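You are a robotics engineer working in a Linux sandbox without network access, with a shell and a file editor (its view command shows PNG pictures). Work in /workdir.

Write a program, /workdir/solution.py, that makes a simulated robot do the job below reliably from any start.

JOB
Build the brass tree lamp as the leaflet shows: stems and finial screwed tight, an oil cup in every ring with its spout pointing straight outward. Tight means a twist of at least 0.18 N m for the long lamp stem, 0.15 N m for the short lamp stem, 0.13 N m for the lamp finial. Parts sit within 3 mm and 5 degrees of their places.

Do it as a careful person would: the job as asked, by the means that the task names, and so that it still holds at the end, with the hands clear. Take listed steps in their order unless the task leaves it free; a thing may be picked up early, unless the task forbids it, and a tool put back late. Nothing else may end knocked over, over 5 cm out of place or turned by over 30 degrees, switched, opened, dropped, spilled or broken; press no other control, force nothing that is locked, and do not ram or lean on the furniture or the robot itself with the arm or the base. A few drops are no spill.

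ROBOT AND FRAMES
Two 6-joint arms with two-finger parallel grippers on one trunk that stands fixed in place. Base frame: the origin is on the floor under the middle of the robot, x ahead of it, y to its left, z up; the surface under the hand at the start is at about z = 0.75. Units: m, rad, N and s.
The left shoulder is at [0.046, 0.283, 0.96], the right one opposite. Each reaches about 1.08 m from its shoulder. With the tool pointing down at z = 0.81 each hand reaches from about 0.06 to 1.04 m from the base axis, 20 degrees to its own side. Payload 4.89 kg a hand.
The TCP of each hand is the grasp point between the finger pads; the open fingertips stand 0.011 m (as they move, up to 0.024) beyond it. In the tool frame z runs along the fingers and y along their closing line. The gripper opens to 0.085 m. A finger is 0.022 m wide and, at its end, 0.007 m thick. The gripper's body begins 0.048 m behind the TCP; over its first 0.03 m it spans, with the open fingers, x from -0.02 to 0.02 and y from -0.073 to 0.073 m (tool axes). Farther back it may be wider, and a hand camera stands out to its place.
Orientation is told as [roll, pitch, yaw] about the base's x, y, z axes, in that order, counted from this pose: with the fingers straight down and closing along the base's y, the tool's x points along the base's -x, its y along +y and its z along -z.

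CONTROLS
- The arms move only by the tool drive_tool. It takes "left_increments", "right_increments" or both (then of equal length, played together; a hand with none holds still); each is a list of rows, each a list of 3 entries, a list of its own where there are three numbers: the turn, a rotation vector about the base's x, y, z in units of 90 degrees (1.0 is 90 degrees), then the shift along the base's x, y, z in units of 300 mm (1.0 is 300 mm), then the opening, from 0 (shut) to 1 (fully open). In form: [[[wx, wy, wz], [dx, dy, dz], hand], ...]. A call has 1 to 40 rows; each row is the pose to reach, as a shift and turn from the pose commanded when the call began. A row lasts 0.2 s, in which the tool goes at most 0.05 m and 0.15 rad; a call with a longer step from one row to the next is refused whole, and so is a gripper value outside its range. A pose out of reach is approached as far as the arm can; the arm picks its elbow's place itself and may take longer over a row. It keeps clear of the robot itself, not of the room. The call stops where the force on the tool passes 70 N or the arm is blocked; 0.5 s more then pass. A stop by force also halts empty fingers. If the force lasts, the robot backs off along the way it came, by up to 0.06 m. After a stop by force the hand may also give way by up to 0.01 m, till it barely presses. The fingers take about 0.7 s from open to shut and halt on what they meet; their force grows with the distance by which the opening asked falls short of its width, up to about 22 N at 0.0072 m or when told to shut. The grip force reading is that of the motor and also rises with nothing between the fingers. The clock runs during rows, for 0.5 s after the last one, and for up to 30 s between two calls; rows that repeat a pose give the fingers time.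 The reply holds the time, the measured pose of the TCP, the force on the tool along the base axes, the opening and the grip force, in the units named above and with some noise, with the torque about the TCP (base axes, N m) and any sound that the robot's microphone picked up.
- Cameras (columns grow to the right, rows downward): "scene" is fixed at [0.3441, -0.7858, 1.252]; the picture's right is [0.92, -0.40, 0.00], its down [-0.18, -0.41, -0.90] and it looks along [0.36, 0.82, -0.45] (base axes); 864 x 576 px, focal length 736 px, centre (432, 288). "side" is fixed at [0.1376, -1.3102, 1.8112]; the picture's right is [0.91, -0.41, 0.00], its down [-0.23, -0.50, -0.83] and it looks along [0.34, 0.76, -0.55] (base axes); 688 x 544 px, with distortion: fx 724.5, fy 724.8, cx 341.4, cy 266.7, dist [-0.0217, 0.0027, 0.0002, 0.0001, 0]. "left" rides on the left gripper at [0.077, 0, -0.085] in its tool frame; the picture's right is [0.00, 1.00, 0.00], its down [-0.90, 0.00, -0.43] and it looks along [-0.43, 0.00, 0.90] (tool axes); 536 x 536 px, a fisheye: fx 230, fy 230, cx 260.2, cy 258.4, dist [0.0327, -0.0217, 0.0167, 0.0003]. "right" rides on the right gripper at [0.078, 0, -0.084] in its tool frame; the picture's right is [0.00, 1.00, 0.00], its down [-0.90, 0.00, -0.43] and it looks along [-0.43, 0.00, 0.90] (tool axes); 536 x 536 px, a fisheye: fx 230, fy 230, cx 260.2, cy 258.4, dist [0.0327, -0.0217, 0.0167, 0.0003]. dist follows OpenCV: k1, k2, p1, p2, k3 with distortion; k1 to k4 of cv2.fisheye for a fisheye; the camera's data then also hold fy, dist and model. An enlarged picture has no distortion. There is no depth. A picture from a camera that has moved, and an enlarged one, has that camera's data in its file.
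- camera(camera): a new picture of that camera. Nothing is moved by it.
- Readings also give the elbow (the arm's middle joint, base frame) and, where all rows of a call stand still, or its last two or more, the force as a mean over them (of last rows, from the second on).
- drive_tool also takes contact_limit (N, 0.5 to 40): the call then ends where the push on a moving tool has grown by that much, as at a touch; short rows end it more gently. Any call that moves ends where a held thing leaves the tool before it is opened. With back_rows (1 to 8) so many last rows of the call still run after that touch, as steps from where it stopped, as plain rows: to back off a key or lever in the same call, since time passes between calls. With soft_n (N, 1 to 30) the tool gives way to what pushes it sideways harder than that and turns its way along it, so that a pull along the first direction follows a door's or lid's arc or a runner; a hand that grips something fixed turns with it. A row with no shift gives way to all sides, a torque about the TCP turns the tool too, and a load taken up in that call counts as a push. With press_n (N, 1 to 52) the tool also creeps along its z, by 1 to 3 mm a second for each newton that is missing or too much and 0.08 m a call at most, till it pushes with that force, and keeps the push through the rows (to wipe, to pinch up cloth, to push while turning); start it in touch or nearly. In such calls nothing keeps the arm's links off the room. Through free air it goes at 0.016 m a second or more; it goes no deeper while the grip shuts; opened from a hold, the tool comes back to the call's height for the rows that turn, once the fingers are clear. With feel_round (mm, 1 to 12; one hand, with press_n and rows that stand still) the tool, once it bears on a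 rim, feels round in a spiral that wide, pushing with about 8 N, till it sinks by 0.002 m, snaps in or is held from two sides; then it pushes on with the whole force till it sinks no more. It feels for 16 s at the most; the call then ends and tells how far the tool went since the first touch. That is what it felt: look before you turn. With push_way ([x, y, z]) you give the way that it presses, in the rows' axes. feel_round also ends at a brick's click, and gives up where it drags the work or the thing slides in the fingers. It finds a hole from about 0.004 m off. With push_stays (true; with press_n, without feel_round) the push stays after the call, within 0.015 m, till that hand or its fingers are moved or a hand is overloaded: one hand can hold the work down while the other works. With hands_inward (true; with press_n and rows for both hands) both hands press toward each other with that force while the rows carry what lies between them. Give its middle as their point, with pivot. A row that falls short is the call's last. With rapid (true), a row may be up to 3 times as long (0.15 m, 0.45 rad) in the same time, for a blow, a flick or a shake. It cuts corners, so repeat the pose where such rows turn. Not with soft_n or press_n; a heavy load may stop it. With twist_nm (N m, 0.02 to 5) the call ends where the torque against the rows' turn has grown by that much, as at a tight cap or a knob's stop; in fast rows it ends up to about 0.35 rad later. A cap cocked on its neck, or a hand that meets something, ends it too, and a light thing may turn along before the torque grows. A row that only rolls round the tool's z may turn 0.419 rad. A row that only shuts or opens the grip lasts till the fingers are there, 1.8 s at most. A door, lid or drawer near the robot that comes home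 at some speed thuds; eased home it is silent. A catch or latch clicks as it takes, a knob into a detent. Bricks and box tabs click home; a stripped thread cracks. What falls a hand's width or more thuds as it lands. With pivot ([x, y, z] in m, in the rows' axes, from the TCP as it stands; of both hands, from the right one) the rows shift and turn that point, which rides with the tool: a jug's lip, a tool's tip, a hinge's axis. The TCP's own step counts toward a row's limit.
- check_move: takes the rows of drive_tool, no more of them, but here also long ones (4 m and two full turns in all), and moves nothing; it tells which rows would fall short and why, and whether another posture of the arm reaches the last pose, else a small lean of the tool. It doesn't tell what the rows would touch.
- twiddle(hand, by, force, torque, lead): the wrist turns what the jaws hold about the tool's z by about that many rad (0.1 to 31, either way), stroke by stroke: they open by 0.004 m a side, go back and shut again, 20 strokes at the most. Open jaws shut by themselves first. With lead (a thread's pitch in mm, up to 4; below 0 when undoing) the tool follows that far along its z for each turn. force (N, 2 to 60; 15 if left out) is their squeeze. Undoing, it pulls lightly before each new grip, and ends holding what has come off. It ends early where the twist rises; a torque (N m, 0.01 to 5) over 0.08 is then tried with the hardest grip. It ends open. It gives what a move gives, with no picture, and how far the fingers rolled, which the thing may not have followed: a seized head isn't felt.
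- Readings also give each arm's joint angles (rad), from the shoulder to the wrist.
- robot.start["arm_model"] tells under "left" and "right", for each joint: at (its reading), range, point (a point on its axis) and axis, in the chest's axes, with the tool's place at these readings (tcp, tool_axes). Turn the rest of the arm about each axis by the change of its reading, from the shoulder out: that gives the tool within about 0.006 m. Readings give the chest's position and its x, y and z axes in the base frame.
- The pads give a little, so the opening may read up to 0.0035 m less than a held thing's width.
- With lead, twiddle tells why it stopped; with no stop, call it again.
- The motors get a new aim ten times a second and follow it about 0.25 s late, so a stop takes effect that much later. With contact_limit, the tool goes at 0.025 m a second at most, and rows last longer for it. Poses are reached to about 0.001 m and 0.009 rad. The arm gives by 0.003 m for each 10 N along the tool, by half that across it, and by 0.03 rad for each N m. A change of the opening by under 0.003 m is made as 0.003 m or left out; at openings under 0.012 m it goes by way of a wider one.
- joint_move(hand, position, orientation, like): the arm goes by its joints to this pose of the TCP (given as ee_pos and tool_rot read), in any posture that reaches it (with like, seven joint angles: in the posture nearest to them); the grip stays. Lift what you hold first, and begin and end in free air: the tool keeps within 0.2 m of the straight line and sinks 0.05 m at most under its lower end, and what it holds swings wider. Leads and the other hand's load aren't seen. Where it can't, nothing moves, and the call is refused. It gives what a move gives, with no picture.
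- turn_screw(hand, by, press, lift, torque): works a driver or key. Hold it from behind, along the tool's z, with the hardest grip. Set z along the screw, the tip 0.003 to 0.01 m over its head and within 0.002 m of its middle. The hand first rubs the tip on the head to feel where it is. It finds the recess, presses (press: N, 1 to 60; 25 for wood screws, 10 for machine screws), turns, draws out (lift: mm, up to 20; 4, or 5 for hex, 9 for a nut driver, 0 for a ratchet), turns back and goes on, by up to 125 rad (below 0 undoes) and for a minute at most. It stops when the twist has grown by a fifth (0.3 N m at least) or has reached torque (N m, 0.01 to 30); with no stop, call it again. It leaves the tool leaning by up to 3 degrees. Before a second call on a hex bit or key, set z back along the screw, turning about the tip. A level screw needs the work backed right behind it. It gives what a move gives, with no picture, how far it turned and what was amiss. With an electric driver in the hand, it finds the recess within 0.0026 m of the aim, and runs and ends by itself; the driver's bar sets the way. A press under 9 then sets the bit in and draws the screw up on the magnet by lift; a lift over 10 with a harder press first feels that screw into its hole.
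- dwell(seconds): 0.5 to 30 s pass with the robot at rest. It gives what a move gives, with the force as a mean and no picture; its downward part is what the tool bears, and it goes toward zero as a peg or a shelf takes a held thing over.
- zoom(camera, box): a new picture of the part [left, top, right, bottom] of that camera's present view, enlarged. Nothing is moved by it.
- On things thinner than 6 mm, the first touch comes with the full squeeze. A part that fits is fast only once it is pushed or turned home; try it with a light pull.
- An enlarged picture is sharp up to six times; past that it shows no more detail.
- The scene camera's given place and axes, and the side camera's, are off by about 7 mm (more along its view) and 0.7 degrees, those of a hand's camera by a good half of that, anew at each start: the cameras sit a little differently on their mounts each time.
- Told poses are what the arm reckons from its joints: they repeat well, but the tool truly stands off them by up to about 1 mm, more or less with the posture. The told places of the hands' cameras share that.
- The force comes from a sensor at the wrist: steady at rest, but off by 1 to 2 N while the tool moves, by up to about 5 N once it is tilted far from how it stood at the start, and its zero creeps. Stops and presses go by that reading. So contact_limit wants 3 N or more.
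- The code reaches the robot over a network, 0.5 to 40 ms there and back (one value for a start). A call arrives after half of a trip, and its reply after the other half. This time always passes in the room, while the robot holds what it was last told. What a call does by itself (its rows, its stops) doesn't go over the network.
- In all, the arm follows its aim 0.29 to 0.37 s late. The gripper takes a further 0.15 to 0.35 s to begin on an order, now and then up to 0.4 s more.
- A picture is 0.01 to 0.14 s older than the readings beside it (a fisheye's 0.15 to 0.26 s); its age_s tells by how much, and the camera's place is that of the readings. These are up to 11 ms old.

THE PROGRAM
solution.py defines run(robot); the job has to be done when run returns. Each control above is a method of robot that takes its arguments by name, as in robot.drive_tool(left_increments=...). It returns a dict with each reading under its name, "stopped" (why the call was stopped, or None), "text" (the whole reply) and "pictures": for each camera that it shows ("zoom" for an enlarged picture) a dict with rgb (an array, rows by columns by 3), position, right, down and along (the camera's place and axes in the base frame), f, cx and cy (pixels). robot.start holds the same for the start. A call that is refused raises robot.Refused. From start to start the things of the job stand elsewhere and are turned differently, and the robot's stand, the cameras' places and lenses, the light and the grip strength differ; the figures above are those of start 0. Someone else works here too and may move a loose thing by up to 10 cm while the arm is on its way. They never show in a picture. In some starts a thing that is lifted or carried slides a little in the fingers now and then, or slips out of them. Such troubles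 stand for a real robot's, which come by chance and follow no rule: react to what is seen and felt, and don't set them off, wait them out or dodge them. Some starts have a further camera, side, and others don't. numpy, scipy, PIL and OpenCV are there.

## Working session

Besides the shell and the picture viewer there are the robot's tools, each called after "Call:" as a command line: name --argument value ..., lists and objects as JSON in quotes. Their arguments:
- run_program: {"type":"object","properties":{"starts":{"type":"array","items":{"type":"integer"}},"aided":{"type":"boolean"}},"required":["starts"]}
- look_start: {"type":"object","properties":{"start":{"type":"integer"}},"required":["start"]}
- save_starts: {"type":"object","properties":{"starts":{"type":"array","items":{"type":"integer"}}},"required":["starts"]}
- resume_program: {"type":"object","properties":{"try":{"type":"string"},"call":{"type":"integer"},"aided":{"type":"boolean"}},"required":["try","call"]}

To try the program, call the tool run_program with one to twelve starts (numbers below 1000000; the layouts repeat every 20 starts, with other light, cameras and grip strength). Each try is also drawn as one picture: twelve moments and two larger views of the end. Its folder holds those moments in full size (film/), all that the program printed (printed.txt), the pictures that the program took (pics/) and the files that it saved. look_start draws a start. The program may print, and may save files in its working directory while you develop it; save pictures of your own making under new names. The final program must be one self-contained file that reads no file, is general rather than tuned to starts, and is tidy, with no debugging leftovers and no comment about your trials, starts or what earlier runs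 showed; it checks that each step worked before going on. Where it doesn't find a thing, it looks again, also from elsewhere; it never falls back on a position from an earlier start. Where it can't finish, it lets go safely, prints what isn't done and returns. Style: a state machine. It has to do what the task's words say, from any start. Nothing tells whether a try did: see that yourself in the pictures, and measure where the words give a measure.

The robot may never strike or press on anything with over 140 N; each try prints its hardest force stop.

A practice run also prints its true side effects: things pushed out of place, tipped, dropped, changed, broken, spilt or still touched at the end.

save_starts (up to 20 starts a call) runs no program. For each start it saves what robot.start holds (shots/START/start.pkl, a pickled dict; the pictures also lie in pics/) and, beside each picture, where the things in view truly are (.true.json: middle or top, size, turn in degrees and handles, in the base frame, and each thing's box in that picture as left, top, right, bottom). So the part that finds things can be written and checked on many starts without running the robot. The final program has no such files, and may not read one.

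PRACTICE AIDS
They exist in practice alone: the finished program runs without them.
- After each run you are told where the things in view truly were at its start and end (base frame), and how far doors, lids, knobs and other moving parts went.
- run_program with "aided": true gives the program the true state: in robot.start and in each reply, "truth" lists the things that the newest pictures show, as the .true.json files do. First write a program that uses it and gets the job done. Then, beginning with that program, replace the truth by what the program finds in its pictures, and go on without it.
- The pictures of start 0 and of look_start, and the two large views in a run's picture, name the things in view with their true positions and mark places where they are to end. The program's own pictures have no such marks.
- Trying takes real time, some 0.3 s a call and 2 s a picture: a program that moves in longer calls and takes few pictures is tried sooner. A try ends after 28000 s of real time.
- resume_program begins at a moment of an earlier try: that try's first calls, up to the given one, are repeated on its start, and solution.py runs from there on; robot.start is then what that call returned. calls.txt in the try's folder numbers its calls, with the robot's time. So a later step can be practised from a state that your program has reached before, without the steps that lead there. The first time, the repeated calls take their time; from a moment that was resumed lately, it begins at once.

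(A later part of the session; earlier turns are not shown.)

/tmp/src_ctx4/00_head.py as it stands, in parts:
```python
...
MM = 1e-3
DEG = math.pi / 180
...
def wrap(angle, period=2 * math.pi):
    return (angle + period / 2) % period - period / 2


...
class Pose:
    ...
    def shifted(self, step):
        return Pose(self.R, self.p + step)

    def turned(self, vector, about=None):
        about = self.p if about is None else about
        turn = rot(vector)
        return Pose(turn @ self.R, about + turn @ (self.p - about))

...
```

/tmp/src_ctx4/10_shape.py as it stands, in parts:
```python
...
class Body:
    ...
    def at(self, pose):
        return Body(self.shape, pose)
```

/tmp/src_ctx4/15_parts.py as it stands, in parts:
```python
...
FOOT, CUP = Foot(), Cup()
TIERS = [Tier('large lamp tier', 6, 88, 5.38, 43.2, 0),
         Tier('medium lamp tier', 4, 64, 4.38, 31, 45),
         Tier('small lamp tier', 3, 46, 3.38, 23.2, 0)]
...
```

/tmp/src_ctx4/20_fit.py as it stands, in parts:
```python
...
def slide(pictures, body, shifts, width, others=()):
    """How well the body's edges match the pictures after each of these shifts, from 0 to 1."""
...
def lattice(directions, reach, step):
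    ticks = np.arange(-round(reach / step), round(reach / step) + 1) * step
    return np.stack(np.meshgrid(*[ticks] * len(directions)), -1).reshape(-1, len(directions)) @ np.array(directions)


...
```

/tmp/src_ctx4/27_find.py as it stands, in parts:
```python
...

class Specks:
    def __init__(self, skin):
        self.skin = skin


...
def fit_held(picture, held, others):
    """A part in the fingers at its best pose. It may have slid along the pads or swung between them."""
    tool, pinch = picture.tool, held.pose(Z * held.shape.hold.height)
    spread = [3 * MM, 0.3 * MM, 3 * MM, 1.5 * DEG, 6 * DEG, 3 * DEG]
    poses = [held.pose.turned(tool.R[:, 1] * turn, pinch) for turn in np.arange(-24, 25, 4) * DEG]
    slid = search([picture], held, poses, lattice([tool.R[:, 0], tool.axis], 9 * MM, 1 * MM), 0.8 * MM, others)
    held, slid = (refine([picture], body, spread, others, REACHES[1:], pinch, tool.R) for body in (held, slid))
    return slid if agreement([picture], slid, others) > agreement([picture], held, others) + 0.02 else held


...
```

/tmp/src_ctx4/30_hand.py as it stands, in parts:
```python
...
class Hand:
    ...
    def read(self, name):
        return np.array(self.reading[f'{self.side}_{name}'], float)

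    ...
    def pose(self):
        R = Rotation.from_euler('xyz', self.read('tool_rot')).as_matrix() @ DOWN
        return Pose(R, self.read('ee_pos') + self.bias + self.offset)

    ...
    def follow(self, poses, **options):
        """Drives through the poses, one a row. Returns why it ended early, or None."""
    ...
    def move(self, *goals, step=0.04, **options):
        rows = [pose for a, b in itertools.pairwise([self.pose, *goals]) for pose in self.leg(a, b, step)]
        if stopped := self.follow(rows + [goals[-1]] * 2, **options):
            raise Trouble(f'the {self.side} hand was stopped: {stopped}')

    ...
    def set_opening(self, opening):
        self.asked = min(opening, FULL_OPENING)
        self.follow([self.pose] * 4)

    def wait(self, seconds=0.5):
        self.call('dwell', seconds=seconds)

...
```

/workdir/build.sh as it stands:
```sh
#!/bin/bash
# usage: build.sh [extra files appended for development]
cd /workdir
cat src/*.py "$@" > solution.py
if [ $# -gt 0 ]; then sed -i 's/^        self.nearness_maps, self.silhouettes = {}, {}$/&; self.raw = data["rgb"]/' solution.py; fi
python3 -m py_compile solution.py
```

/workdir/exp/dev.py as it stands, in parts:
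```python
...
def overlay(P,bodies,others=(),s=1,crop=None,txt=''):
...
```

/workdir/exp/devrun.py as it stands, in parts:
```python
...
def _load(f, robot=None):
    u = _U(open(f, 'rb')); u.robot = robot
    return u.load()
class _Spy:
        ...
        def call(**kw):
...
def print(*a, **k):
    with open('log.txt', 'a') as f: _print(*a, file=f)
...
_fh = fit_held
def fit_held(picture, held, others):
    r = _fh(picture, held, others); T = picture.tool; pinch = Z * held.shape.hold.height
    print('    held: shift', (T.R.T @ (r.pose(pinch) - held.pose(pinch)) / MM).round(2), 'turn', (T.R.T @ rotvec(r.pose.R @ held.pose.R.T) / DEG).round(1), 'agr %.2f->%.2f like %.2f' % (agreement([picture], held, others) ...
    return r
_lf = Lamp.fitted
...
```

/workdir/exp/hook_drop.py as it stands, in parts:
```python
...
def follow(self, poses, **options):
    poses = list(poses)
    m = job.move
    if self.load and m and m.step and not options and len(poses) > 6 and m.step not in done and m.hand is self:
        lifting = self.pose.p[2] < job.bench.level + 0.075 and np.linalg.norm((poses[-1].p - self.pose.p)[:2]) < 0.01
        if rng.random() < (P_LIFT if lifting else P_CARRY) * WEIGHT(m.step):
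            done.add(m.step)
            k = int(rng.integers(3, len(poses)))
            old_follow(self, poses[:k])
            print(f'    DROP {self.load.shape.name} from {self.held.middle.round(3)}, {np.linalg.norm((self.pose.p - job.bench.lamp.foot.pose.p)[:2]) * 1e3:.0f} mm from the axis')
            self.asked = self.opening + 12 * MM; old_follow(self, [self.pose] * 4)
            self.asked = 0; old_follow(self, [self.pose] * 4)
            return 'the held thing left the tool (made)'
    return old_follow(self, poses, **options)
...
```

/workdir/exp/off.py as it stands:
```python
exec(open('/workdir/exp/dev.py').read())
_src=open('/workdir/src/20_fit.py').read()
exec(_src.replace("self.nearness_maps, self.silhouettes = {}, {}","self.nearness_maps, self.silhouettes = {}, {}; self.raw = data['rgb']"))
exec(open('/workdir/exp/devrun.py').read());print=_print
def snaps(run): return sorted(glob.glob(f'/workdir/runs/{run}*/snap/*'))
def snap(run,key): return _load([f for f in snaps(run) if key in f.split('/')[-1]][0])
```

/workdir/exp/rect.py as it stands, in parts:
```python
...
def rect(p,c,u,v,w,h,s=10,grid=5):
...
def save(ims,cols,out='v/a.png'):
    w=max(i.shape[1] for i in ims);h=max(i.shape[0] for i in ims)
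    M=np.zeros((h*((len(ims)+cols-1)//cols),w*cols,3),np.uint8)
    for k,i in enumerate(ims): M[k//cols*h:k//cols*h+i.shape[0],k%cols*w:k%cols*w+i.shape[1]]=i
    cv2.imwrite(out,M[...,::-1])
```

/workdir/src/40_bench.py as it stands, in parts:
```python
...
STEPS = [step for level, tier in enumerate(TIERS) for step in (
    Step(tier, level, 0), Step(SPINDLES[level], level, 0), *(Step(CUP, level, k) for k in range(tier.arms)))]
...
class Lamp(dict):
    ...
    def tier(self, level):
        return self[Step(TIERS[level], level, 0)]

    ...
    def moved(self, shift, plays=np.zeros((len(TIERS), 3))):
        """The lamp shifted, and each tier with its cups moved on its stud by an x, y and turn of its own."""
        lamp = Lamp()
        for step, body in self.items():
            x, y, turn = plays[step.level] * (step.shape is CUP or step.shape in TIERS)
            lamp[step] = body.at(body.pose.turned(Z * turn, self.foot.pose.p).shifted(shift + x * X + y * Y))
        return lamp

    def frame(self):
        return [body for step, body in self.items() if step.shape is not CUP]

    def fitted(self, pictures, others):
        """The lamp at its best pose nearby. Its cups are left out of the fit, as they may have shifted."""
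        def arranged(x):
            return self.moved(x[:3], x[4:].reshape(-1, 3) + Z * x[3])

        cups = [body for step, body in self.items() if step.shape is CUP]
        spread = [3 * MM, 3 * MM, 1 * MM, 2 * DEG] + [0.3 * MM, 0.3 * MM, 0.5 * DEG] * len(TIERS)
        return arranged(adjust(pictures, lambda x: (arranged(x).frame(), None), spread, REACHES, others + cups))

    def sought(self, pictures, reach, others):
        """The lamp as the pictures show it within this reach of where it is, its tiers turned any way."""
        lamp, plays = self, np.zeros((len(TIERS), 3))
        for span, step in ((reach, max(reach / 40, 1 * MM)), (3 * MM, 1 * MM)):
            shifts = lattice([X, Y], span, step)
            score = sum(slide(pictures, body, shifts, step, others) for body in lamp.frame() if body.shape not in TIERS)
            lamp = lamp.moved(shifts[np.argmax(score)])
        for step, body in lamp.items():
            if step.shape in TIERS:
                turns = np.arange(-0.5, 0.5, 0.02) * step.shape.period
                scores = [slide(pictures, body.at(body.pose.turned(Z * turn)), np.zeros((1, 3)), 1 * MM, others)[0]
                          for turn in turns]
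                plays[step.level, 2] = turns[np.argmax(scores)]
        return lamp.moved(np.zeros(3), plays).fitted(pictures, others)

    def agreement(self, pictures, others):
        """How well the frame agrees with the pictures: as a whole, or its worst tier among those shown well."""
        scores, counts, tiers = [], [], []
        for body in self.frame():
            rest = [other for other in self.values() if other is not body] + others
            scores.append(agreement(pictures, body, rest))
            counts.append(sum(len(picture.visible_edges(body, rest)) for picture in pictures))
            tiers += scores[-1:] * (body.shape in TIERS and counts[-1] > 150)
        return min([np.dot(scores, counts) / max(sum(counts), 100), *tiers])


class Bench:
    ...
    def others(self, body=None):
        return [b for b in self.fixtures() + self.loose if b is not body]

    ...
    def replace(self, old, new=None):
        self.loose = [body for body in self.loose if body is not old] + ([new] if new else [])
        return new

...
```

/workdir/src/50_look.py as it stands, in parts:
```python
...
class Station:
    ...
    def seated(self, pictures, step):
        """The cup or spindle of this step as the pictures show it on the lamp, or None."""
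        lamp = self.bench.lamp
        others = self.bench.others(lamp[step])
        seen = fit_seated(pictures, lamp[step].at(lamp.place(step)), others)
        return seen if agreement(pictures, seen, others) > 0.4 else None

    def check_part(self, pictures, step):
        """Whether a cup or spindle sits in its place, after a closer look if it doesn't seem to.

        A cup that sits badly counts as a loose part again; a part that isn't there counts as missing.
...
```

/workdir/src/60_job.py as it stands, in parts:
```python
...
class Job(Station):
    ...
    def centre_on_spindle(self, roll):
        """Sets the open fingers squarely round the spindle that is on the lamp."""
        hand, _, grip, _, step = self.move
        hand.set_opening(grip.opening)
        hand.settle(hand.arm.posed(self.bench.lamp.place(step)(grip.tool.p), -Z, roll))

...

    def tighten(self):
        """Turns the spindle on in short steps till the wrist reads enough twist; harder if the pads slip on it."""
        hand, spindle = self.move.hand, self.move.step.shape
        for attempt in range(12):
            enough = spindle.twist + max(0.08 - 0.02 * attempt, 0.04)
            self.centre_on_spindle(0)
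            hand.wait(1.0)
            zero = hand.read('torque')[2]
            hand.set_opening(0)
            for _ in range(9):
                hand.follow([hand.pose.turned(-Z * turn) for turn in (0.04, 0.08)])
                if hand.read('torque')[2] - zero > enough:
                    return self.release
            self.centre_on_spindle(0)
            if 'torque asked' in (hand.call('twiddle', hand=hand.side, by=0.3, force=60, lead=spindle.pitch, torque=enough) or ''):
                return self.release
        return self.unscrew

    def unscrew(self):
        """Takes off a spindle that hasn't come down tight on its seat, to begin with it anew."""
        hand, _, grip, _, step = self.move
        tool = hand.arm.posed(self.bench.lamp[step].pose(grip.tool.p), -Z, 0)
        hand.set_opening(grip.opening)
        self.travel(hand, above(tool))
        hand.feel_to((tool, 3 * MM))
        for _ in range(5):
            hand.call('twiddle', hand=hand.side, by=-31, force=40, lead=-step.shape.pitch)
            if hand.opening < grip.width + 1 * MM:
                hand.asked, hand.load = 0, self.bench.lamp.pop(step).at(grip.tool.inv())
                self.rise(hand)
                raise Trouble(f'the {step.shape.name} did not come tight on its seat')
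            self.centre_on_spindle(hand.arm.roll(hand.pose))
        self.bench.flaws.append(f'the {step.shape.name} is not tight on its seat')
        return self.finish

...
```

```bash
cd /workdir && cat > exp/r3.py <<'EOF'
exec(open('/workdir/exp/off.py').read())
ims=[]
for run,key in (('023_start16','0421_aim'),('023_start6','0241_aim'),('018_start6','0065_aim')):
    job,_,_=snap(run,key+'.pkl'); P=snap(run,key+'.pics')[0]; h=job.move.hand
    held=fit_held(P,h.held,job.bench.others())
    lamp=job.bench.lamp.fitted([P],[held])
    ims.append(overlay(P,list(lamp.values())+[held],[],1.15))
rect.save(ims,3)
EOF
python exp/r3.py; sed -n 1,252p src/20_fit.py
```

```text
    held: shift [-0.15 -0.01  0.13] turn [ 0.3 -0.3 -0. ] agr 0.66->0.66 like 0.91
    lamp: shift [ 0.17 -0.31 -0.21] yaws [ 0.2 46.7  0.6] agr [0.81 0.7  0.57 0.54 0.82 0.35]
    held: shift [-0.06 -0.02  0.67] turn [-0.1 -0.7  0.8] agr 0.22->0.26 like 0.62
    lamp: shift [0.41 0.15 0.03] yaws [0.3] agr [0.82 0.6  0.57]
    held: shift [0.02 0.03 0.08] turn [-0.1 -0.3  0.6] agr 0.12->0.13 like 0.10
    lamp: shift [ 0.29 -0.11 -0.03] yaws [] agr [0.67]

# ---------------------------------------------------------------- pictures and fitting

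class Picture:
    """An undistorted picture, with the pose of the tool that took it."""

    def __init__(self, data, tool, mount, white, blockers=()):
        self.tool, self.camera, self.blockers = tool, tool @ mount, list(blockers)
        self.f, self.centre = data['f'], np.array([data['cx'], data['cy']]) - 0.5
        rgb = cv2.GaussianBlur((data['rgb'] * (255 / white)).astype(np.float32), (0, 0), 0.9)
        self.size = np.array(rgb.shape[1::-1])
        red, green, blue = cv2.split(rgb)
        channels = cv2.merge([(red + green + blue) / 3, green - blue, 0.6 * (red - green)])
        gain = 160 / (60 + cv2.GaussianBlur(rgb.mean(2), (0, 0), 3))[..., None]
        self.slopes = [cv2.Sobel(channels, cv2.CV_32F, dx, 1 - dx) / 8 * gain for dx in (1, 0)]
        self.nearness_maps, self.silhouettes = {}, {}
        yellow, pale = (green - blue) / (red + 10), green / (red + 10)
        yellow -= np.clip(np.percentile(yellow[::4, ::4], 25) - 0.02, -0.05, 0.03)
        self.brass = np.maximum((yellow - 0.1) / 0.25, (green - 205) / 35).clip(0, 1)
        self.mat = (yellow < 0.08) & (pale < 0.88) & (red > 50)
        self.paper = (yellow < 0.2) & (pale > 0.86) & (green > 130)

    def project(self, points, camera=None):
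        camera = camera or self.camera
        local = (points - camera.p) @ camera.R
        return self.centre + self.f * local[..., :2] / np.maximum(local[..., 2:], 1e-4)

    def holds(self, pixels, margin=3):
        return ((pixels > margin) & (pixels < self.size - 1 - margin)).all(-1)

    def pixels_per_metre(self, point):
        return self.f / max((point - self.camera.p) @ self.camera.axis, 0.02)

    def front_faces(self, body):
        """The body's triangles that face the camera: pixels and inverse depths, corner by corner."""
        world = body.pose(body.shape.vertices)
        depth = ((world - self.camera.p) @ self.camera.axis)[body.shape.triangles.T]
        corners = self.project(world)[body.shape.triangles.T]
        front = (cross2(corners[1] - corners[0], corners[2] - corners[0]) < -1e-3) & (depth.min(0) > 0.01)
        return corners[:, front], 1 / depth[:, front]

    def silhouette(self, bodies):
        """A mask of the pixels that these bodies cover."""
        mask = np.zeros(self.brass.shape, np.uint8)
        for body in bodies:
            if body not in self.silhouettes:
                triangles = self.front_faces(body)[0].transpose(1, 0, 2)
                self.silhouettes[body] = np.flatnonzero(fill(np.zeros_like(mask), triangles)).astype(np.int32)
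            mask.ravel()[self.silhouettes[body]] = 1
        return mask

    def hidden(self, points, bodies):
        """Which points lie behind one of the bodies or the hand's own fingers."""
        pixels, depth = self.project(points), (points - self.camera.p) @ self.camera.axis
        rays, result = unit(points - self.camera.p), np.zeros(len(points), bool)
        for body in list(bodies) + self.blockers:
            sight = body.middle - self.camera.p
            near = np.flatnonzero(~result & (sight @ sight - (rays @ sight) ** 2 < body.shape.radius ** 2))
            if not len(near):
                continue
            corners, nearness = self.front_faces(body)
            (left, top), (right, bottom) = corners.min(0).T, corners.max(0).T
            u, v = pixels[near, :1], pixels[near, 1:]
            i, j = np.nonzero((u > left) & (u < right) & (v > top) & (v < bottom))
            spokes = corners[:, j] - pixels[near[i]]
            share = cross2(spokes[[1, 2, 0]], spokes[[2, 0, 1]])
            share /= share.sum(0)
            covers = (share.min(0) > -1e-6) & ((share * nearness[:, j]).sum(0) > 1 / (depth[near[i]] - 0.5 * MM))
            result[near[i[covers]]] = True
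        return result

    def visible_edges(self, body, others=(), most=900):
        """Indices of the body's edge points that this picture should show."""
        index = body.shape.edges_facing(body.pose.inv()(self.camera.p))
        index = index[self.holds(self.project(body.pose(body.shape.points[index])))]
        if len(index) > most:
            index = index[np.linspace(0, len(index) - 1, most).astype(int)]
        return index[~self.hidden(body.pose(body.shape.points[index]), [body, *others])]

    def edge_pixels(self, body, index):
        """Pixels of these edge points, and the edges' normals in the picture."""
        points, tangents = body.shape.points[index], body.shape.tangents[index]
        pixels = self.project(body.pose(points))
        run = unit(self.project(body.pose(points + 0.1 * MM * tangents)) - pixels)
        return pixels, np.column_stack([run[:, 1], -run[:, 0]])

    def find_edges(self, pixels, normals, reach):
        """For each pixel the step along its normal to the likeliest edge, and that edge's weight."""
        steps = np.arange(-math.ceil(reach) - 1, math.ceil(reach) + 2)
        grid = (pixels[:, None] + steps[:, None] * normals[:, None]).astype(np.float32)
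        gx, gy = (cv2.remap(s, grid, None, cv2.INTER_LINEAR) for s in self.slopes)
        nx, ny = normals[:, 0, None, None], normals[:, 1, None, None]
        across = np.linalg.norm(gx * nx + gy * ny, axis=2)
        aslant = np.linalg.norm(gx * ny - gy * nx, axis=2)[:, 1:-1]
        before, here, after = across[:, :-2], across[:, 1:-1], across[:, 2:]
        peak = (here >= before) & (here > after) & (here > 3) & (aslant < 0.55 * here)
        weight = peak * here / (here + 8)
        best = np.argmax(weight / (1 + (2 * steps[1:-1] / reach) ** 2), 1)
        row = np.arange(len(pixels))
        a, b, c = before[row, best], here[row, best], after[row, best]
        fraction = np.clip(0.5 * (a - c) / np.minimum(a - 2 * b + c, -1e-6), -0.5, 0.5)
        return steps[1:-1][best] + fraction, weight[row, best]

    def nearness(self, width):
        """For each of twelve edge directions, a map of how near each pixel is to such an edge, from 0 to 255."""
        width = max(1, round(width))
        if width not in self.nearness_maps:
            gx, gy = self.slopes
            xx, xy, yy = (gx * gx).sum(2), (gx * gy).sum(2), (gy * gy).sum(2)
            direction, strength = 0.5 * np.arctan2(2 * xy, xx - yy), np.sqrt(np.hypot(2 * xy, xx - yy))
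            v, u = np.indices(strength.shape, np.float32)
            du, dv = np.cos(direction), np.sin(direction)
            crest = strength > 4.5
            for side in (-1, 1):
                crest &= strength >= cv2.remap(strength, u + side * du, v + side * dv, cv2.INTER_LINEAR)
            maps = []
            for k in range(12):
                edges = crest & (np.abs(wrap(direction - k * math.pi / 12, math.pi)) < 17 * DEG)
                maps.append(np.pad(255 / (1 + (distance_to(edges) / width) ** 2), 1).astype(np.uint8))
            self.nearness_maps[width] = np.array(maps)
        return self.nearness_maps[width]


def fill(image, triangles):
    """Sets the pixels of these triangles to one."""
    for corners in np.ascontiguousarray(np.round(np.clip(triangles, -1e4, 1e4) * 8), np.int32):
        cv2.fillConvexPoly(image, corners, 1, shift=3)
    return image


def distance_to(mask):
    """Each pixel's distance to the nearest one that is set."""
    return np.minimum(cv2.distanceTransform((mask == 0).astype(np.uint8), cv2.DIST_L2, 3), 1e3)


def white_level(rgb):
    return cv2.blur(rgb, (3, 3)).max((0, 1)).astype(float)


def cross2(a, b):
    return a[..., 0] * b[..., 1] - a[..., 1] * b[..., 0]


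def slide(pictures, body, shifts, width, others=()):
    """How well the body's edges match the pictures after each of these shifts, from 0 to 1."""
    total, count = np.zeros(len(shifts)), 0
    for picture in pictures:
        index = picture.visible_edges(body, others, most=350)
        normals = picture.edge_pixels(body, index)[1]
        direction = np.round(np.arctan2(normals[:, 1], normals[:, 0]) * 12 / math.pi).astype(int) % 12
        pixels = picture.project(body.pose(body.shape.points[index]) + shifts[:, None])
        u, v = np.moveaxis(np.clip(np.round(pixels).astype(int) + 1, 0, picture.size + 1), -1, 0)
        total += picture.nearness(width * picture.pixels_per_metre(body.middle))[direction, v, u].sum(1)
        count += len(index)
    return total / 255 / max(count, 30)


def lattice(directions, reach, step):
    ticks = np.arange(-round(reach / step), round(reach / step) + 1) * step
    return np.stack(np.meshgrid(*[ticks] * len(directions)), -1).reshape(-1, len(directions)) @ np.array(directions)


def search(pictures, body, poses, shifts, width, others=()):
    """The body at the best of these poses and shifts."""
    scores = np.array([slide(pictures, body.at(pose), shifts, width, others) for pose in poses])
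    i, j = np.unravel_index(np.argmax(scores), scores.shape)
    return body.at(poses[i].shifted(shifts[j]))


def adjust(pictures, arrange, spread, reaches, others=()):
    """Robust least squares of edge distances.

    arrange(x) gives the bodies and the camera's mount (None to keep it) for the parameters x,
    which start at zero and are expected within spread. reaches are the search widths in metres.
    """
    spread = np.asarray(spread, float)
    x = np.zeros(len(spread))
    for reach in reaches:
        bodies, mount = arrange(x)
        matches = []
        for picture in pictures:
            picture.camera = picture.tool @ mount if mount else picture.camera
            for k, body in enumerate(bodies):
                index = picture.visible_edges(body, bodies[:k] + bodies[k + 1:] + list(others))
                if len(index) > 5:
                    pixels, normals = picture.edge_pixels(body, index)
                    width = max(2.0, reach * picture.pixels_per_metre(body.middle))
                    step, weight = picture.find_edges(pixels, normals, width)
                    matches.append((picture, k, index, normals, (pixels * normals).sum(1) + step, weight, width))
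        if not matches:
            break

        def misses(x):
            bodies, mount = arrange(x)
            return np.concatenate([
                (picture.project(bodies[k].pose(bodies[k].shape.points[index]), mount and picture.tool @ mount)
                 * normals).sum(1) - goal for picture, k, index, normals, goal, _, _ in matches])

        weight = np.concatenate([m[5] for m in matches])
        scale = np.concatenate([np.full(len(m[5]), m[6] / 3) for m in matches])
        miss = misses(x)
        slope = np.column_stack([(misses(x + d) - miss) / 0.01 for d in np.diag(0.01 * spread)])
        step = np.zeros(len(x))
        for _ in range(6):
            trust = weight / (1 + ((miss + slope @ step) / scale) ** 2) ** 2 / (4 * scale) ** 2
            step = -np.linalg.solve(slope.T * trust @ slope + np.eye(len(x)), slope.T * trust @ miss + x / spread)
        x = x + step * spread
    return x


def agreement(pictures, body, others=()):
    """The share of the body's visible edge points that lie on an edge in the pictures."""
    hits = []
    for picture in pictures:
        index = picture.visible_edges(body, others)
        if len(index):
            step, weight = picture.find_edges(*picture.edge_pixels(body, index), 3.0)
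            limit = max(1.2, 0.25 * MM * picture.pixels_per_metre(body.middle))
            hits += list((weight > 0) & (np.abs(step) < limit))
    return sum(hits) / max(len(hits), 40)


def likeness(pictures, body, others=()):
    """The correlation of the body's silhouette with what is brass in and just around it."""
    model, seen = [], []
    for picture in pictures:
        inside = picture.silhouette([body])
        near = distance_to(inside) < 6 * MM * picture.pixels_per_metre(body.middle)
        near &= picture.silhouette([*others, *picture.blockers]) == 0
        model, seen = np.r_[model, inside[near]], np.r_[seen, picture.brass[near]]
    return np.corrcoef(model, seen)[0, 1] if len(model) > 100 and model.std() * seen.std() > 0 else 0.0


def merit(pictures, body, others=()):
    return (agreement(pictures, body, others) + likeness(pictures, body, others)) / 2


REACHES = np.array([2, 1.5, 1, 0.7, 0.5, 0.4]) * MM


def refine(pictures, body, spread, others=(), reaches=REACHES, about=None, axes=np.eye(3)):
    """The body at its best pose nearby. spread: three shifts and three turns along these axes."""
    about = body.middle if about is None else about
    spread = np.array(spread, float)
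    free = np.flatnonzero(spread)

    def arrange(x):
        change = np.zeros(6)
        change[free] = x
        return [body.at(body.pose.turned(axes @ change[3:], about).shifted(axes @ change[:3]))], None

    return arrange(adjust(pictures, arrange, spread[free], reaches, others))[0][0]
```

View /workdir/v/a.png

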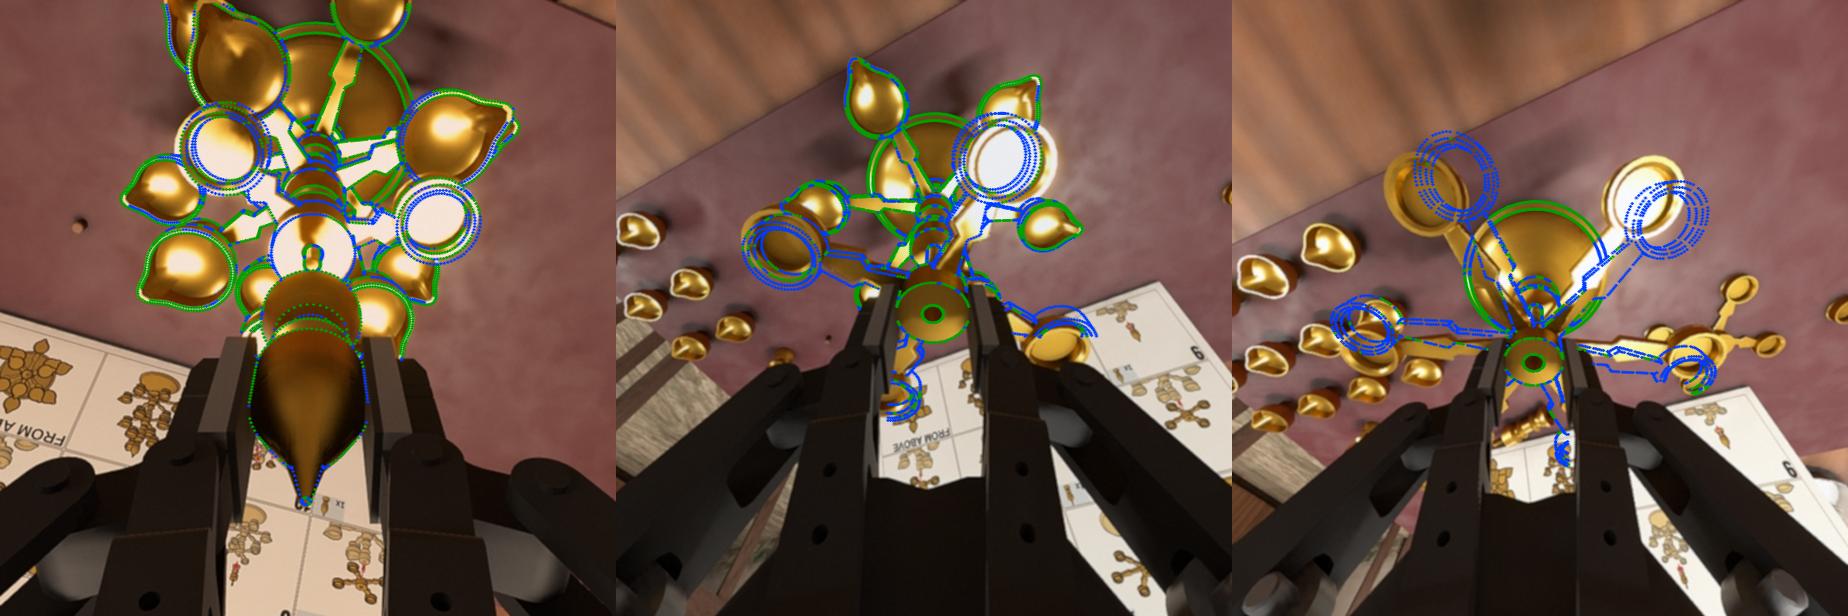

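```bash
cd /workdir && python - <<'EOF'
def sub(f,a,b):
    s=open(f).read(); assert s.count(a)==1,(f,a,s.count(a)); open(f,'w').write(s.replace(a,b))
F='src/27_find.py'
sub(F,"""class Specks:""","""def find_arms(pictures, tier, span, others):
    \"\"\"The turn about its own axis, up to span either way, with which a tier matches the pictures best.\"\"\"
    turns, shifts = lattice([1], span, 0.7 * MM / tier.shape.reach), lattice([X, Y], 1 * MM, 0.5 * MM)
    return max(turns, key=lambda turn: slide(pictures, tier.at(tier.pose.turned(tier.pose.axis * turn)), shifts, 0.7 * MM, others).max())


class Specks:""")
sub(F,"""    \"\"\"A part in the fingers at its best pose. It may have slid along the pads or swung between them.\"\"\"
""","""    \"\"\"A part in the fingers at its best pose. It may have turned, slid along the pads or swung between them.\"\"\"
    if held.shape in TIERS:
        held = held.at(held.pose.turned(held.pose.axis * find_arms([picture], held, 20 * DEG, others)))
""")
B='src/40_bench.py'
sub(B,"""    def fitted(self, pictures, others):
        \"\"\"The lamp at its best pose nearby. Its cups are left out of the fit, as they may have shifted.\"\"\"
        def arranged(x):
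            return self.moved(x[:3], x[4:].reshape(-1, 3) + Z * x[3])

        cups = [body for step, body in self.items() if step.shape is CUP]
""","""    def tiers(self):
        return [step for step in STEPS if step.shape in TIERS and step in self]

    def aligned(self, pictures, steps, span, others):
        \"\"\"The lamp with the tiers of these steps turned, by up to span, as the pictures show them.\"\"\"
        plays = np.zeros((len(TIERS), 3))
        for step in steps:
            rest = [body for body in self.frame() if body is not self[step]] + others
            plays[step.level, 2] = find_arms(pictures, self[step], min(span, step.shape.period / 2), rest)
        return self.moved(np.zeros(3), plays)

    def fitted(self, pictures, others):
        \"\"\"The lamp at its best pose nearby. Its cups are left out of the fit, as they may have shifted.\"\"\"
        def arranged(x):
            return lamp.moved(x[:3], x[4:].reshape(-1, 3) + Z * x[3])

        cups = [body for step, body in self.items() if step.shape is CUP]
        lamp = self.aligned(pictures, self.tiers()[-1:], 5 * DEG, others + cups)
""")
s=open(B).read()
a=s.index("        lamp, plays = self, np.zeros((len(TIERS), 3))\n        for span"); b=s.index("    def agreement(self, pictures, others):")
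s=s[:a]+"""        lamp = self
        for span, step in ((reach, max(reach / 40, 1 * MM)), (3 * MM, 1 * MM)):
            shifts = lattice([X, Y], span, step)
            score = sum(slide(pictures, body, shifts, step, others) for body in lamp.frame() if body.shape not in TIERS)
            lamp = lamp.moved(shifts[np.argmax(score)])
        return lamp.aligned(pictures, lamp.tiers(), math.pi, others).fitted(pictures, others)

"""+s[b:]
open(B,'w').write(s)
J='src/60_job.py'
s=open(J).read()
a=s.index('    def tighten(self):'); b=s.index('    def unscrew(self):')
s=s[:a]+'''    def tighten(self):
        """Turns the spindle on, a little at a time, till the wrist reads more than the twist that counts as tight.

        The pads' hold on the round band comes and goes as they slip, so the twist is also read after short steps.
        """
        hand, spindle = self.move.hand, self.move.step.shape
        for attempt in range(12):
            enough = spindle.twist + max(0.09 - 0.02 * attempt, 0.04)
            self.centre_on_spindle(0)
            if 'torque asked' in (hand.call('twiddle', hand=hand.side, by=0.3, force=60, lead=spindle.pitch, torque=enough) or ''):
                return self.release
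            self.centre_on_spindle(0)
            hand.wait(1.0)
            zero = hand.read('torque')[2]
            hand.set_opening(0)
            for _ in range(7):
                hand.follow([hand.pose.turned(-Z * turn) for turn in (0.045, 0.09)])
                if hand.read('torque')[2] - zero > enough:
                    return self.release
        return self.unscrew

'''+s[b:]
open(J,'w').write(s)
EOF
python exp/r3.py
cat > exp/r4.py <<'EOF'
exec(open('/workdir/exp/off.py').read())
# refit all aim pictures of some runs; compare with the truth's final yaws
import re
for run in sys.argv[1:]:
    out=[];t=time.time()
    for f in snaps(run):
        if f.endswith('_aim.pkl') and os.path.exists(f[:-3]+'pics'):
            job,_,_=_load(f);P=_load(f[:-3]+'pics')[0];h=job.move.hand
            if not job.move.step: continue
            held=_fh(P,h.held,job.bench.others());o=[held]+job.bench.loose
            L=_lf(job.bench.lamp,[P],o)
            if L.tiers(): out.append('%d:%.1f/%.2f'%(len(L.tiers()),L[L.tiers()[-1]].pose.yaw/DEG,L.agreement([P],o)))
            if held.shape in TIERS: out.append('[H %.1f/%.2f]'%(wrap(held.pose.yaw-h.held.pose.yaw)/DEG,agreement([P],held,job.bench.others())))
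    print(run,' '.join(out),'%.0fs'%(time.time()-t))
EOF
python exp/r4.py 023_start16 023_start14 023_start6 023_start17 021_start9
```

```text
    held: shift [-0.15 -0.01  0.13] turn [ 0.3 -0.3 -0. ] agr 0.66->0.66 like 0.91
    lamp: shift [ 0.13 -0.59 -0.33] yaws [ 0.3 46.9  2.7] agr [0.81 0.68 0.57 0.55 0.79 0.61]
    held: shift [ 0.63 -0.04 -0.33] turn [0.1 0.3 5.6] agr 0.22->0.71 like 0.94
    lamp: shift [ 0.4   0.07 -0.05] yaws [0.3] agr [0.84 0.69 0.59]
    held: shift [-0.07  0.11 -0.01] turn [-0.2 -0.1 -8.9] agr 0.12->0.75 like 0.92
    lamp: shift [ 0.2  -0.17 -0.03] yaws [] agr [0.78]
023_start16 [H 0.1/0.79] 1:0.3/0.82 1:0.4/0.74 1:0.2/0.79 1:0.3/0.80 1:0.4/0.74 1:0.5/0.77 1:0.5/0.73 1:0.3/0.75 [H 2.3/0.82] 2:47.2/0.75 2:46.6/0.79 2:46.7/0.80 2:46.2/0.74 2:46.9/0.69 2:46.7/0.61 [H 0.0/0.78] 3:2.7/0.55 3:3.9/0.76 3:2.4/0.60 3:2.4/0.67 3:0.2/0.71 28s
023_start14 [H -0.0/0.70] 1:-0.3/0.84 1:-0.3/0.84 1:-0.5/0.61 1:-0.4/0.71 1:-0.3/0.75 1:-0.4/0.76 1:-0.5/0.77 1:-0.5/0.65 1:-0.5/0.64 1:-0.6/0.73 [H -0.0/0.76] 2:44.2/0.71 2:43.6/0.75 2:43.6/0.77 2:43.4/0.74 2:43.6/0.77 2:43.1/0.61 [H -0.9/0.73] 3:-0.6/0.65 3:-4.6/0.58 3:-4.6/0.65 3:-4.6/0.65 3:-4.3/0.70 31s
023_start6 [H 0.2/0.77] 1:0.2/0.80 1:0.0/0.69 1:0.2/0.72 1:0.3/0.69 1:0.1/0.73 1:0.1/0.78 1:0.1/0.67 1:0.3/0.69 [H -5.6/0.71] 1:0.3/0.67 [H -0.0/0.69] 2:45.0/0.69 2:44.6/0.77 2:44.7/0.79 2:44.6/0.76 2:44.5/0.77 2:44.7/0.62 [H -0.2/0.73] 3:-0.2/0.54 3:-3.4/0.68 3:-3.6/0.73 3:-4.0/0.73 27s
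023_start17 [H -0.8/0.69] 1:-0.0/0.75 1:0.1/0.80 1:0.1/0.78 1:0.1/0.78 1:0.1/0.83 1:0.1/0.79 1:0.1/0.71 1:-0.1/0.70 [H -0.1/0.74] 2:45.1/0.72 2:44.8/0.78 2:44.8/0.69 2:44.8/0.76 2:44.9/0.74 2:44.8/0.77 2:44.7/0.53 [H -1.2/0.54] 3:0.3/0.70 3:-2.8/0.62 3:-2.9/0.72 3:-2.6/0.71 30s
021_start9 [H 0.0/0.82] 1:0.2/0.87 1:0.1/0.84 1:-0.0/0.73 1:0.1/0.82 1:0.1/0.79 1:0.1/0.79 1:0.1/0.70 1:0.1/0.73 [H 2.8/0.82] 2:47.0/0.79 2:46.1/0.80 2:46.1/0.82 2:46.2/0.78 2:46.1/0.70 2:45.8/0.64 [H 0.4/0.78] 3:0.5/0.64 3:-1.7/0.64 3:-1.6/0.74 3:-1.8/0.75 26s
```

```bash
cd /workdir && sed -i 's/if self.load and m and m.step and not options and len(poses) > 6 and m.step not in done and m.hand is self:/key = m and (m.step or m.body.shape)\n    if self.load and m and not options and len(poses) > 8 and key not in done and m.hand is self:/; s/WEIGHT(m.step)/WEIGHT(m.body)/; s/done.add(m.step)/done.add(key)/' exp/hook_drop.py && (echo "SEED, P_LIFT, P_CARRY = 2, 0.15, 0.75; WEIGHT = lambda s: s.shape is not CUP"; cat exp/hook_drop.py) > exp/hook.py && cat exp/hook.py && ./build.sh exp/devrun.py
```

```text
SEED, P_LIFT, P_CARRY = 2, 0.15, 0.75; WEIGHT = lambda s: s.shape is not CUP
rng = np.random.default_rng(int(abs(spy.start['right_ee_pos'][0]) * 1e4) + spy.n + SEED)
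done = set()
old_follow = Hand.follow
def follow(self, poses, **options):
    poses = list(poses)
    m = job.move
    key = m and (m.step or m.body.shape)
    if self.load and m and not options and len(poses) > 8 and key not in done and m.hand is self:
        lifting = self.pose.p[2] < job.bench.level + 0.075 and np.linalg.norm((poses[-1].p - self.pose.p)[:2]) < 0.01
        if rng.random() < (P_LIFT if lifting else P_CARRY) * WEIGHT(m.body):
            done.add(key)
            k = int(rng.integers(3, len(poses)))
            old_follow(self, poses[:k])
            print(f'    DROP {self.load.shape.name} from {self.held.middle.round(3)}, {np.linalg.norm((self.pose.p - job.bench.lamp.foot.pose.p)[:2]) * 1e3:.0f} mm from the axis')
            self.asked = self.opening + 12 * MM; old_follow(self, [self.pose] * 4)
            self.asked = 0; old_follow(self, [self.pose] * 4)
            return 'the held thing left the tool (made)'
    return old_follow(self, poses, **options)
Hand.follow = follow
```

Call:
run_program --starts '[0,2,8,13]' --aided true

```text
start 0: the program ran to its end; ended at 2368 s after 693 calls; force stops 0; side effects: none; picture: runs/024_start0/film.png
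truly, at the start (base frame, m): lamp foot middle [0.67, 0.05, 0.81], turned -90.0 degrees; oil cup middle [0.575, -0.109, 0.772], turned -90.0 degrees; oil cup middle [0.575, -0.184, 0.772], turned -90.0 degrees; oil cup middle [0.575, -0.259, 0.772], turned -90.0 degrees; large lamp tier middle [0.65, 0.355, 0.767], turned 0.0 degrees; oil cup middle [0.649, -0.109, 0.772], turned -90.0 degrees; oil cup middle [0.649, -0.184, 0.772], turned -90.0 degrees; medium lamp tier middle [0.81, 0.215, 0.767], turned -70.0 degrees; oil cup middle [0.575, -0.334, 0.772], turned -90.0 degrees; oil cup middle [0.649, -0.259, 0.772], turned -90.0 degrees; oil cup middle [0.649, -0.334, 0.772], turned -90.0 degrees; oil cup middle [0.723, -0.109, 0.772], turned -90.0 degrees; small lamp tier middle [0.841, 0.398, 0.767], turned -75.0 degrees; oil cup middle [0.723, -0.184, 0.772], turned -90.0 degrees; oil cup middle [0.723, -0.259, 0.772], turned -90.0 degrees; oil cup middle [0.723, -0.334, 0.772], turned -90.0 degrees
truly, at the end (base frame, m): lamp foot middle [0.67, 0.05, 0.81], turned -90.0 degrees; oil cup middle [0.625, 0.129, 0.85], turned 120.0 degrees; oil cup middle [0.718, -0.029, 0.85], turned -60.0 degrees; oil cup middle [0.622, 0.098, 0.936], turned 136.0 degrees; large lamp tier middle [0.671, 0.05, 0.842], turned -30.0 degrees; oil cup middle [0.763, 0.051, 0.85], turned 0.0 degrees; oil cup middle [0.579, 0.05, 0.85], turned 180.0 degrees; medium lamp tier middle [0.671, 0.05, 0.928], turned -89.0 degrees; oil cup middle [0.722, 0.05, 1.004], turned 0.0 degrees; oil cup middle [0.72, 0.002, 0.936], turned -44.0 degrees; oil cup middle [0.623, 0.001, 0.936], turned -134.0 degrees; oil cup middle [0.716, 0.129, 0.85], turned 60.0 degrees; small lamp tier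 middle [0.683, 0.05, 0.996], turned -90.0 degrees; oil cup middle [0.625, -0.03, 0.85], turned -119.0 degrees; oil cup middle [0.719, 0.099, 0.936], turned 46.0 degrees; oil cup middle [0.646, 0.006, 1.004], turned -120.0 degrees

start 2: the program ran to its end; ended at 3180 s after 903 calls; force stops 0; side effects: none; picture: runs/024_start2/film.png
truly, at the start (base frame, m): lamp foot middle [0.72, 0.1, 0.81], turned -90.0 degrees; oil cup middle [0.625, -0.059, 0.772], turned -90.0 degrees; oil cup middle [0.625, -0.134, 0.772], turned -90.0 degrees; oil cup middle [0.625, -0.209, 0.772], turned -90.0 degrees; large lamp tier middle [0.7, 0.405, 0.767], turned 0.0 degrees; oil cup middle [0.699, -0.059, 0.772], turned -90.0 degrees; oil cup middle [0.699, -0.134, 0.772], turned -90.0 degrees; medium lamp tier middle [0.86, 0.265, 0.767], turned -70.0 degrees; oil cup middle [0.625, -0.284, 0.772], turned -90.0 degrees; oil cup middle [0.699, -0.209, 0.772], turned -90.0 degrees; oil cup middle [0.699, -0.284, 0.772], turned -90.0 degrees; oil cup middle [0.773, -0.059, 0.772], turned -90.0 degrees; small lamp tier middle [0.891, 0.448, 0.767], turned -75.0 degrees; oil cup middle [0.773, -0.134, 0.772], turned -90.0 degrees; oil cup middle [0.773, -0.209, 0.772], turned -90.0 degrees; oil cup middle [0.773, -0.284, 0.772], turned -90.0 degrees
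truly, at the end (base frame, m): lamp foot middle [0.72, 0.099, 0.81], turned -91.0 degrees; oil cup middle [0.677, 0.182, 0.85], turned 118.0 degrees; oil cup middle [0.763, 0.018, 0.85], turned -65.0 degrees; oil cup middle [0.671, 0.052, 0.936], turned -137.0 degrees; large lamp tier middle [0.72, 0.099, 0.842], turned -32.0 degrees; oil cup middle [0.812, 0.096, 0.85], turned -2.0 degrees; oil cup middle [0.628, 0.102, 0.85], turned 177.0 degrees; medium lamp tier middle [0.72, 0.099, 0.928], turned -92.0 degrees; oil cup middle [0.771, 0.146, 0.936], turned 43.0 degrees; oil cup middle [0.77, 0.097, 1.004], turned -3.0 degrees; oil cup middle [0.767, 0.05, 0.936], turned -47.0 degrees; oil cup middle [0.77, 0.177, 0.85], turned 58.0 degrees; small lamp tier middle [0.732, 0.099, 0.996], turned -93.0 degrees; oil cup middle [0.672, 0.02, 0.85], turned -119.0 degrees; oil cup middle [0.675, 0.149, 0.936], turned 133.0 degrees; oil cup middle [0.697, 0.145, 1.004], turned 117.0 degrees

start 8: the program ran to its end; ended at 2613 s after 781 calls; force stops 0; side effects: none; picture: runs/024_start8/film.png
truly, at the start (base frame, m): lamp foot middle [0.72, 0.0, 0.81], turned -90.0 degrees; oil cup middle [0.625, -0.159, 0.772], turned -90.0 degrees; oil cup middle [0.625, -0.234, 0.772], turned -90.0 degrees; oil cup middle [0.625, -0.309, 0.772], turned -90.0 degrees; large lamp tier middle [0.7, 0.305, 0.767], turned 0.0 degrees; oil cup middle [0.699, -0.159, 0.772], turned -90.0 degrees; oil cup middle [0.699, -0.234, 0.772], turned -90.0 degrees; medium lamp tier middle [0.86, 0.165, 0.767], turned -70.0 degrees; oil cup middle [0.625, -0.384, 0.772], turned -90.0 degrees; oil cup middle [0.699, -0.309, 0.772], turned -90.0 degrees; oil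 cup middle [0.699, -0.384, 0.772], turned -90.0 degrees; oil cup middle [0.773, -0.159, 0.772], turned -90.0 degrees; small lamp tier middle [0.891, 0.348, 0.767], turned -75.0 degrees; oil cup middle [0.772, -0.236, 0.772], turned -94.0 degrees; oil cup middle [0.773, -0.309, 0.772], turned -90.0 degrees; oil cup middle [0.773, -0.384, 0.772], turned -90.0 degrees
truly, at the end (base frame, m): lamp foot middle [0.72, 0.0, 0.81], turned -90.0 degrees; oil cup middle [0.673, 0.08, 0.85], turned 120.0 degrees; oil cup middle [0.674, -0.08, 0.85], turned -120.0 degrees; oil cup middle [0.682, 0.454, 0.471], turned 123.0 degrees; large lamp tier middle [0.72, 0.0, 0.842], turned -30.0 degrees; oil cup middle [0.812, 0.0, 0.85], turned 1.0 degrees; oil cup middle [0.628, -0.001, 0.85], turned -179.0 degrees; medium lamp tier middle [0.72, 0.0, 0.928], turned -89.0 degrees; oil cup middle [0.672, 0.048, 0.936], turned 135.0 degrees; oil cup middle [0.767, -0.079, 0.85], turned -59.0 degrees; oil cup middle [0.672, -0.05, 0.936], turned -135.0 degrees; oil cup middle [0.768, 0.048, 0.936], turned 46.0 degrees; small lamp tier middle [0.835, 0.068, 0.767], turned -61.0 degrees; oil cup middle [0.765, 0.079, 0.85], turned 60.0 degrees; oil cup middle [0.858, -0.394, 0.772], turned 0.0 degrees; oil cup middle [0.769, -0.048, 0.936], turned -45.0 degrees

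start 13: the program ran to its end; ended at 2382 s after 714 calls; force stops 0; side effects: none; picture: runs/024_start13/film.png
truly, at the start (base frame, m): lamp foot middle [0.72, 0.035, 0.81], turned -165.0 degrees; oil cup middle [0.575, -0.109, 0.772], turned -90.0 degrees; oil cup middle [0.575, -0.184, 0.772], turned -90.0 degrees; oil cup middle [0.575, -0.259, 0.772], turned -90.0 degrees; large lamp tier middle [0.65, 0.355, 0.767], turned 0.0 degrees; oil cup middle [0.649, -0.109, 0.772], turned -90.0 degrees; oil cup middle [0.649, -0.184, 0.772], turned -90.0 degrees; medium lamp tier middle [0.81, 0.215, 0.767], turned -70.0 degrees; oil cup middle [0.575, -0.334, 0.772], turned -90.0 degrees; oil cup middle [0.649, -0.259, 0.772], turned -90.0 degrees; oil cup middle [0.649, -0.334, 0.772], turned -90.0 degrees; oil cup middle [0.723, -0.109, 0.772], turned -90.0 degrees; small lamp tier middle [0.841, 0.398, 0.767], turned -75.0 degrees; oil cup middle [0.723, -0.184, 0.772], turned -90.0 degrees; oil cup middle [0.723, -0.259, 0.772], turned -90.0 degrees; oil cup middle [0.723, -0.334, 0.772], turned -90.0 degrees
truly, at the end (base frame, m): lamp foot middle [0.72, 0.035, 0.81], turned -166.0 degrees; oil cup middle [0.675, 0.115, 0.85], turned 119.0 degrees; oil cup middle [0.764, -0.045, 0.85], turned -61.0 degrees; oil cup middle [0.672, -0.014, 0.936], turned -136.0 degrees; large lamp tier middle [0.72, 0.035, 0.842], turned -31.0 degrees; oil cup middle [0.768, 0.114, 0.85], turned 59.0 degrees; oil cup middle [0.673, -0.045, 0.85], turned -121.0 degrees; medium lamp tier middle [0.72, 0.035, 0.928], turned -90.0 degrees; oil cup middle [0.694, -0.009, 1.004], turned -122.0 degrees; oil cup middle [0.672, 0.084, 0.936],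 turned 134.0 degrees; oil cup middle [0.77, 0.034, 1.004], turned 0.0 degrees; oil cup middle [0.812, 0.033, 0.85], turned -1.0 degrees; small lamp tier middle [0.732, 0.035, 0.996], turned -91.0 degrees; oil cup middle [0.628, 0.036, 0.85], turned 179.0 degrees; oil cup middle [0.768, 0.082, 0.936], turned 44.0 degrees; oil cup middle [0.768, -0.015, 0.936], turned -45.0 degrees
```

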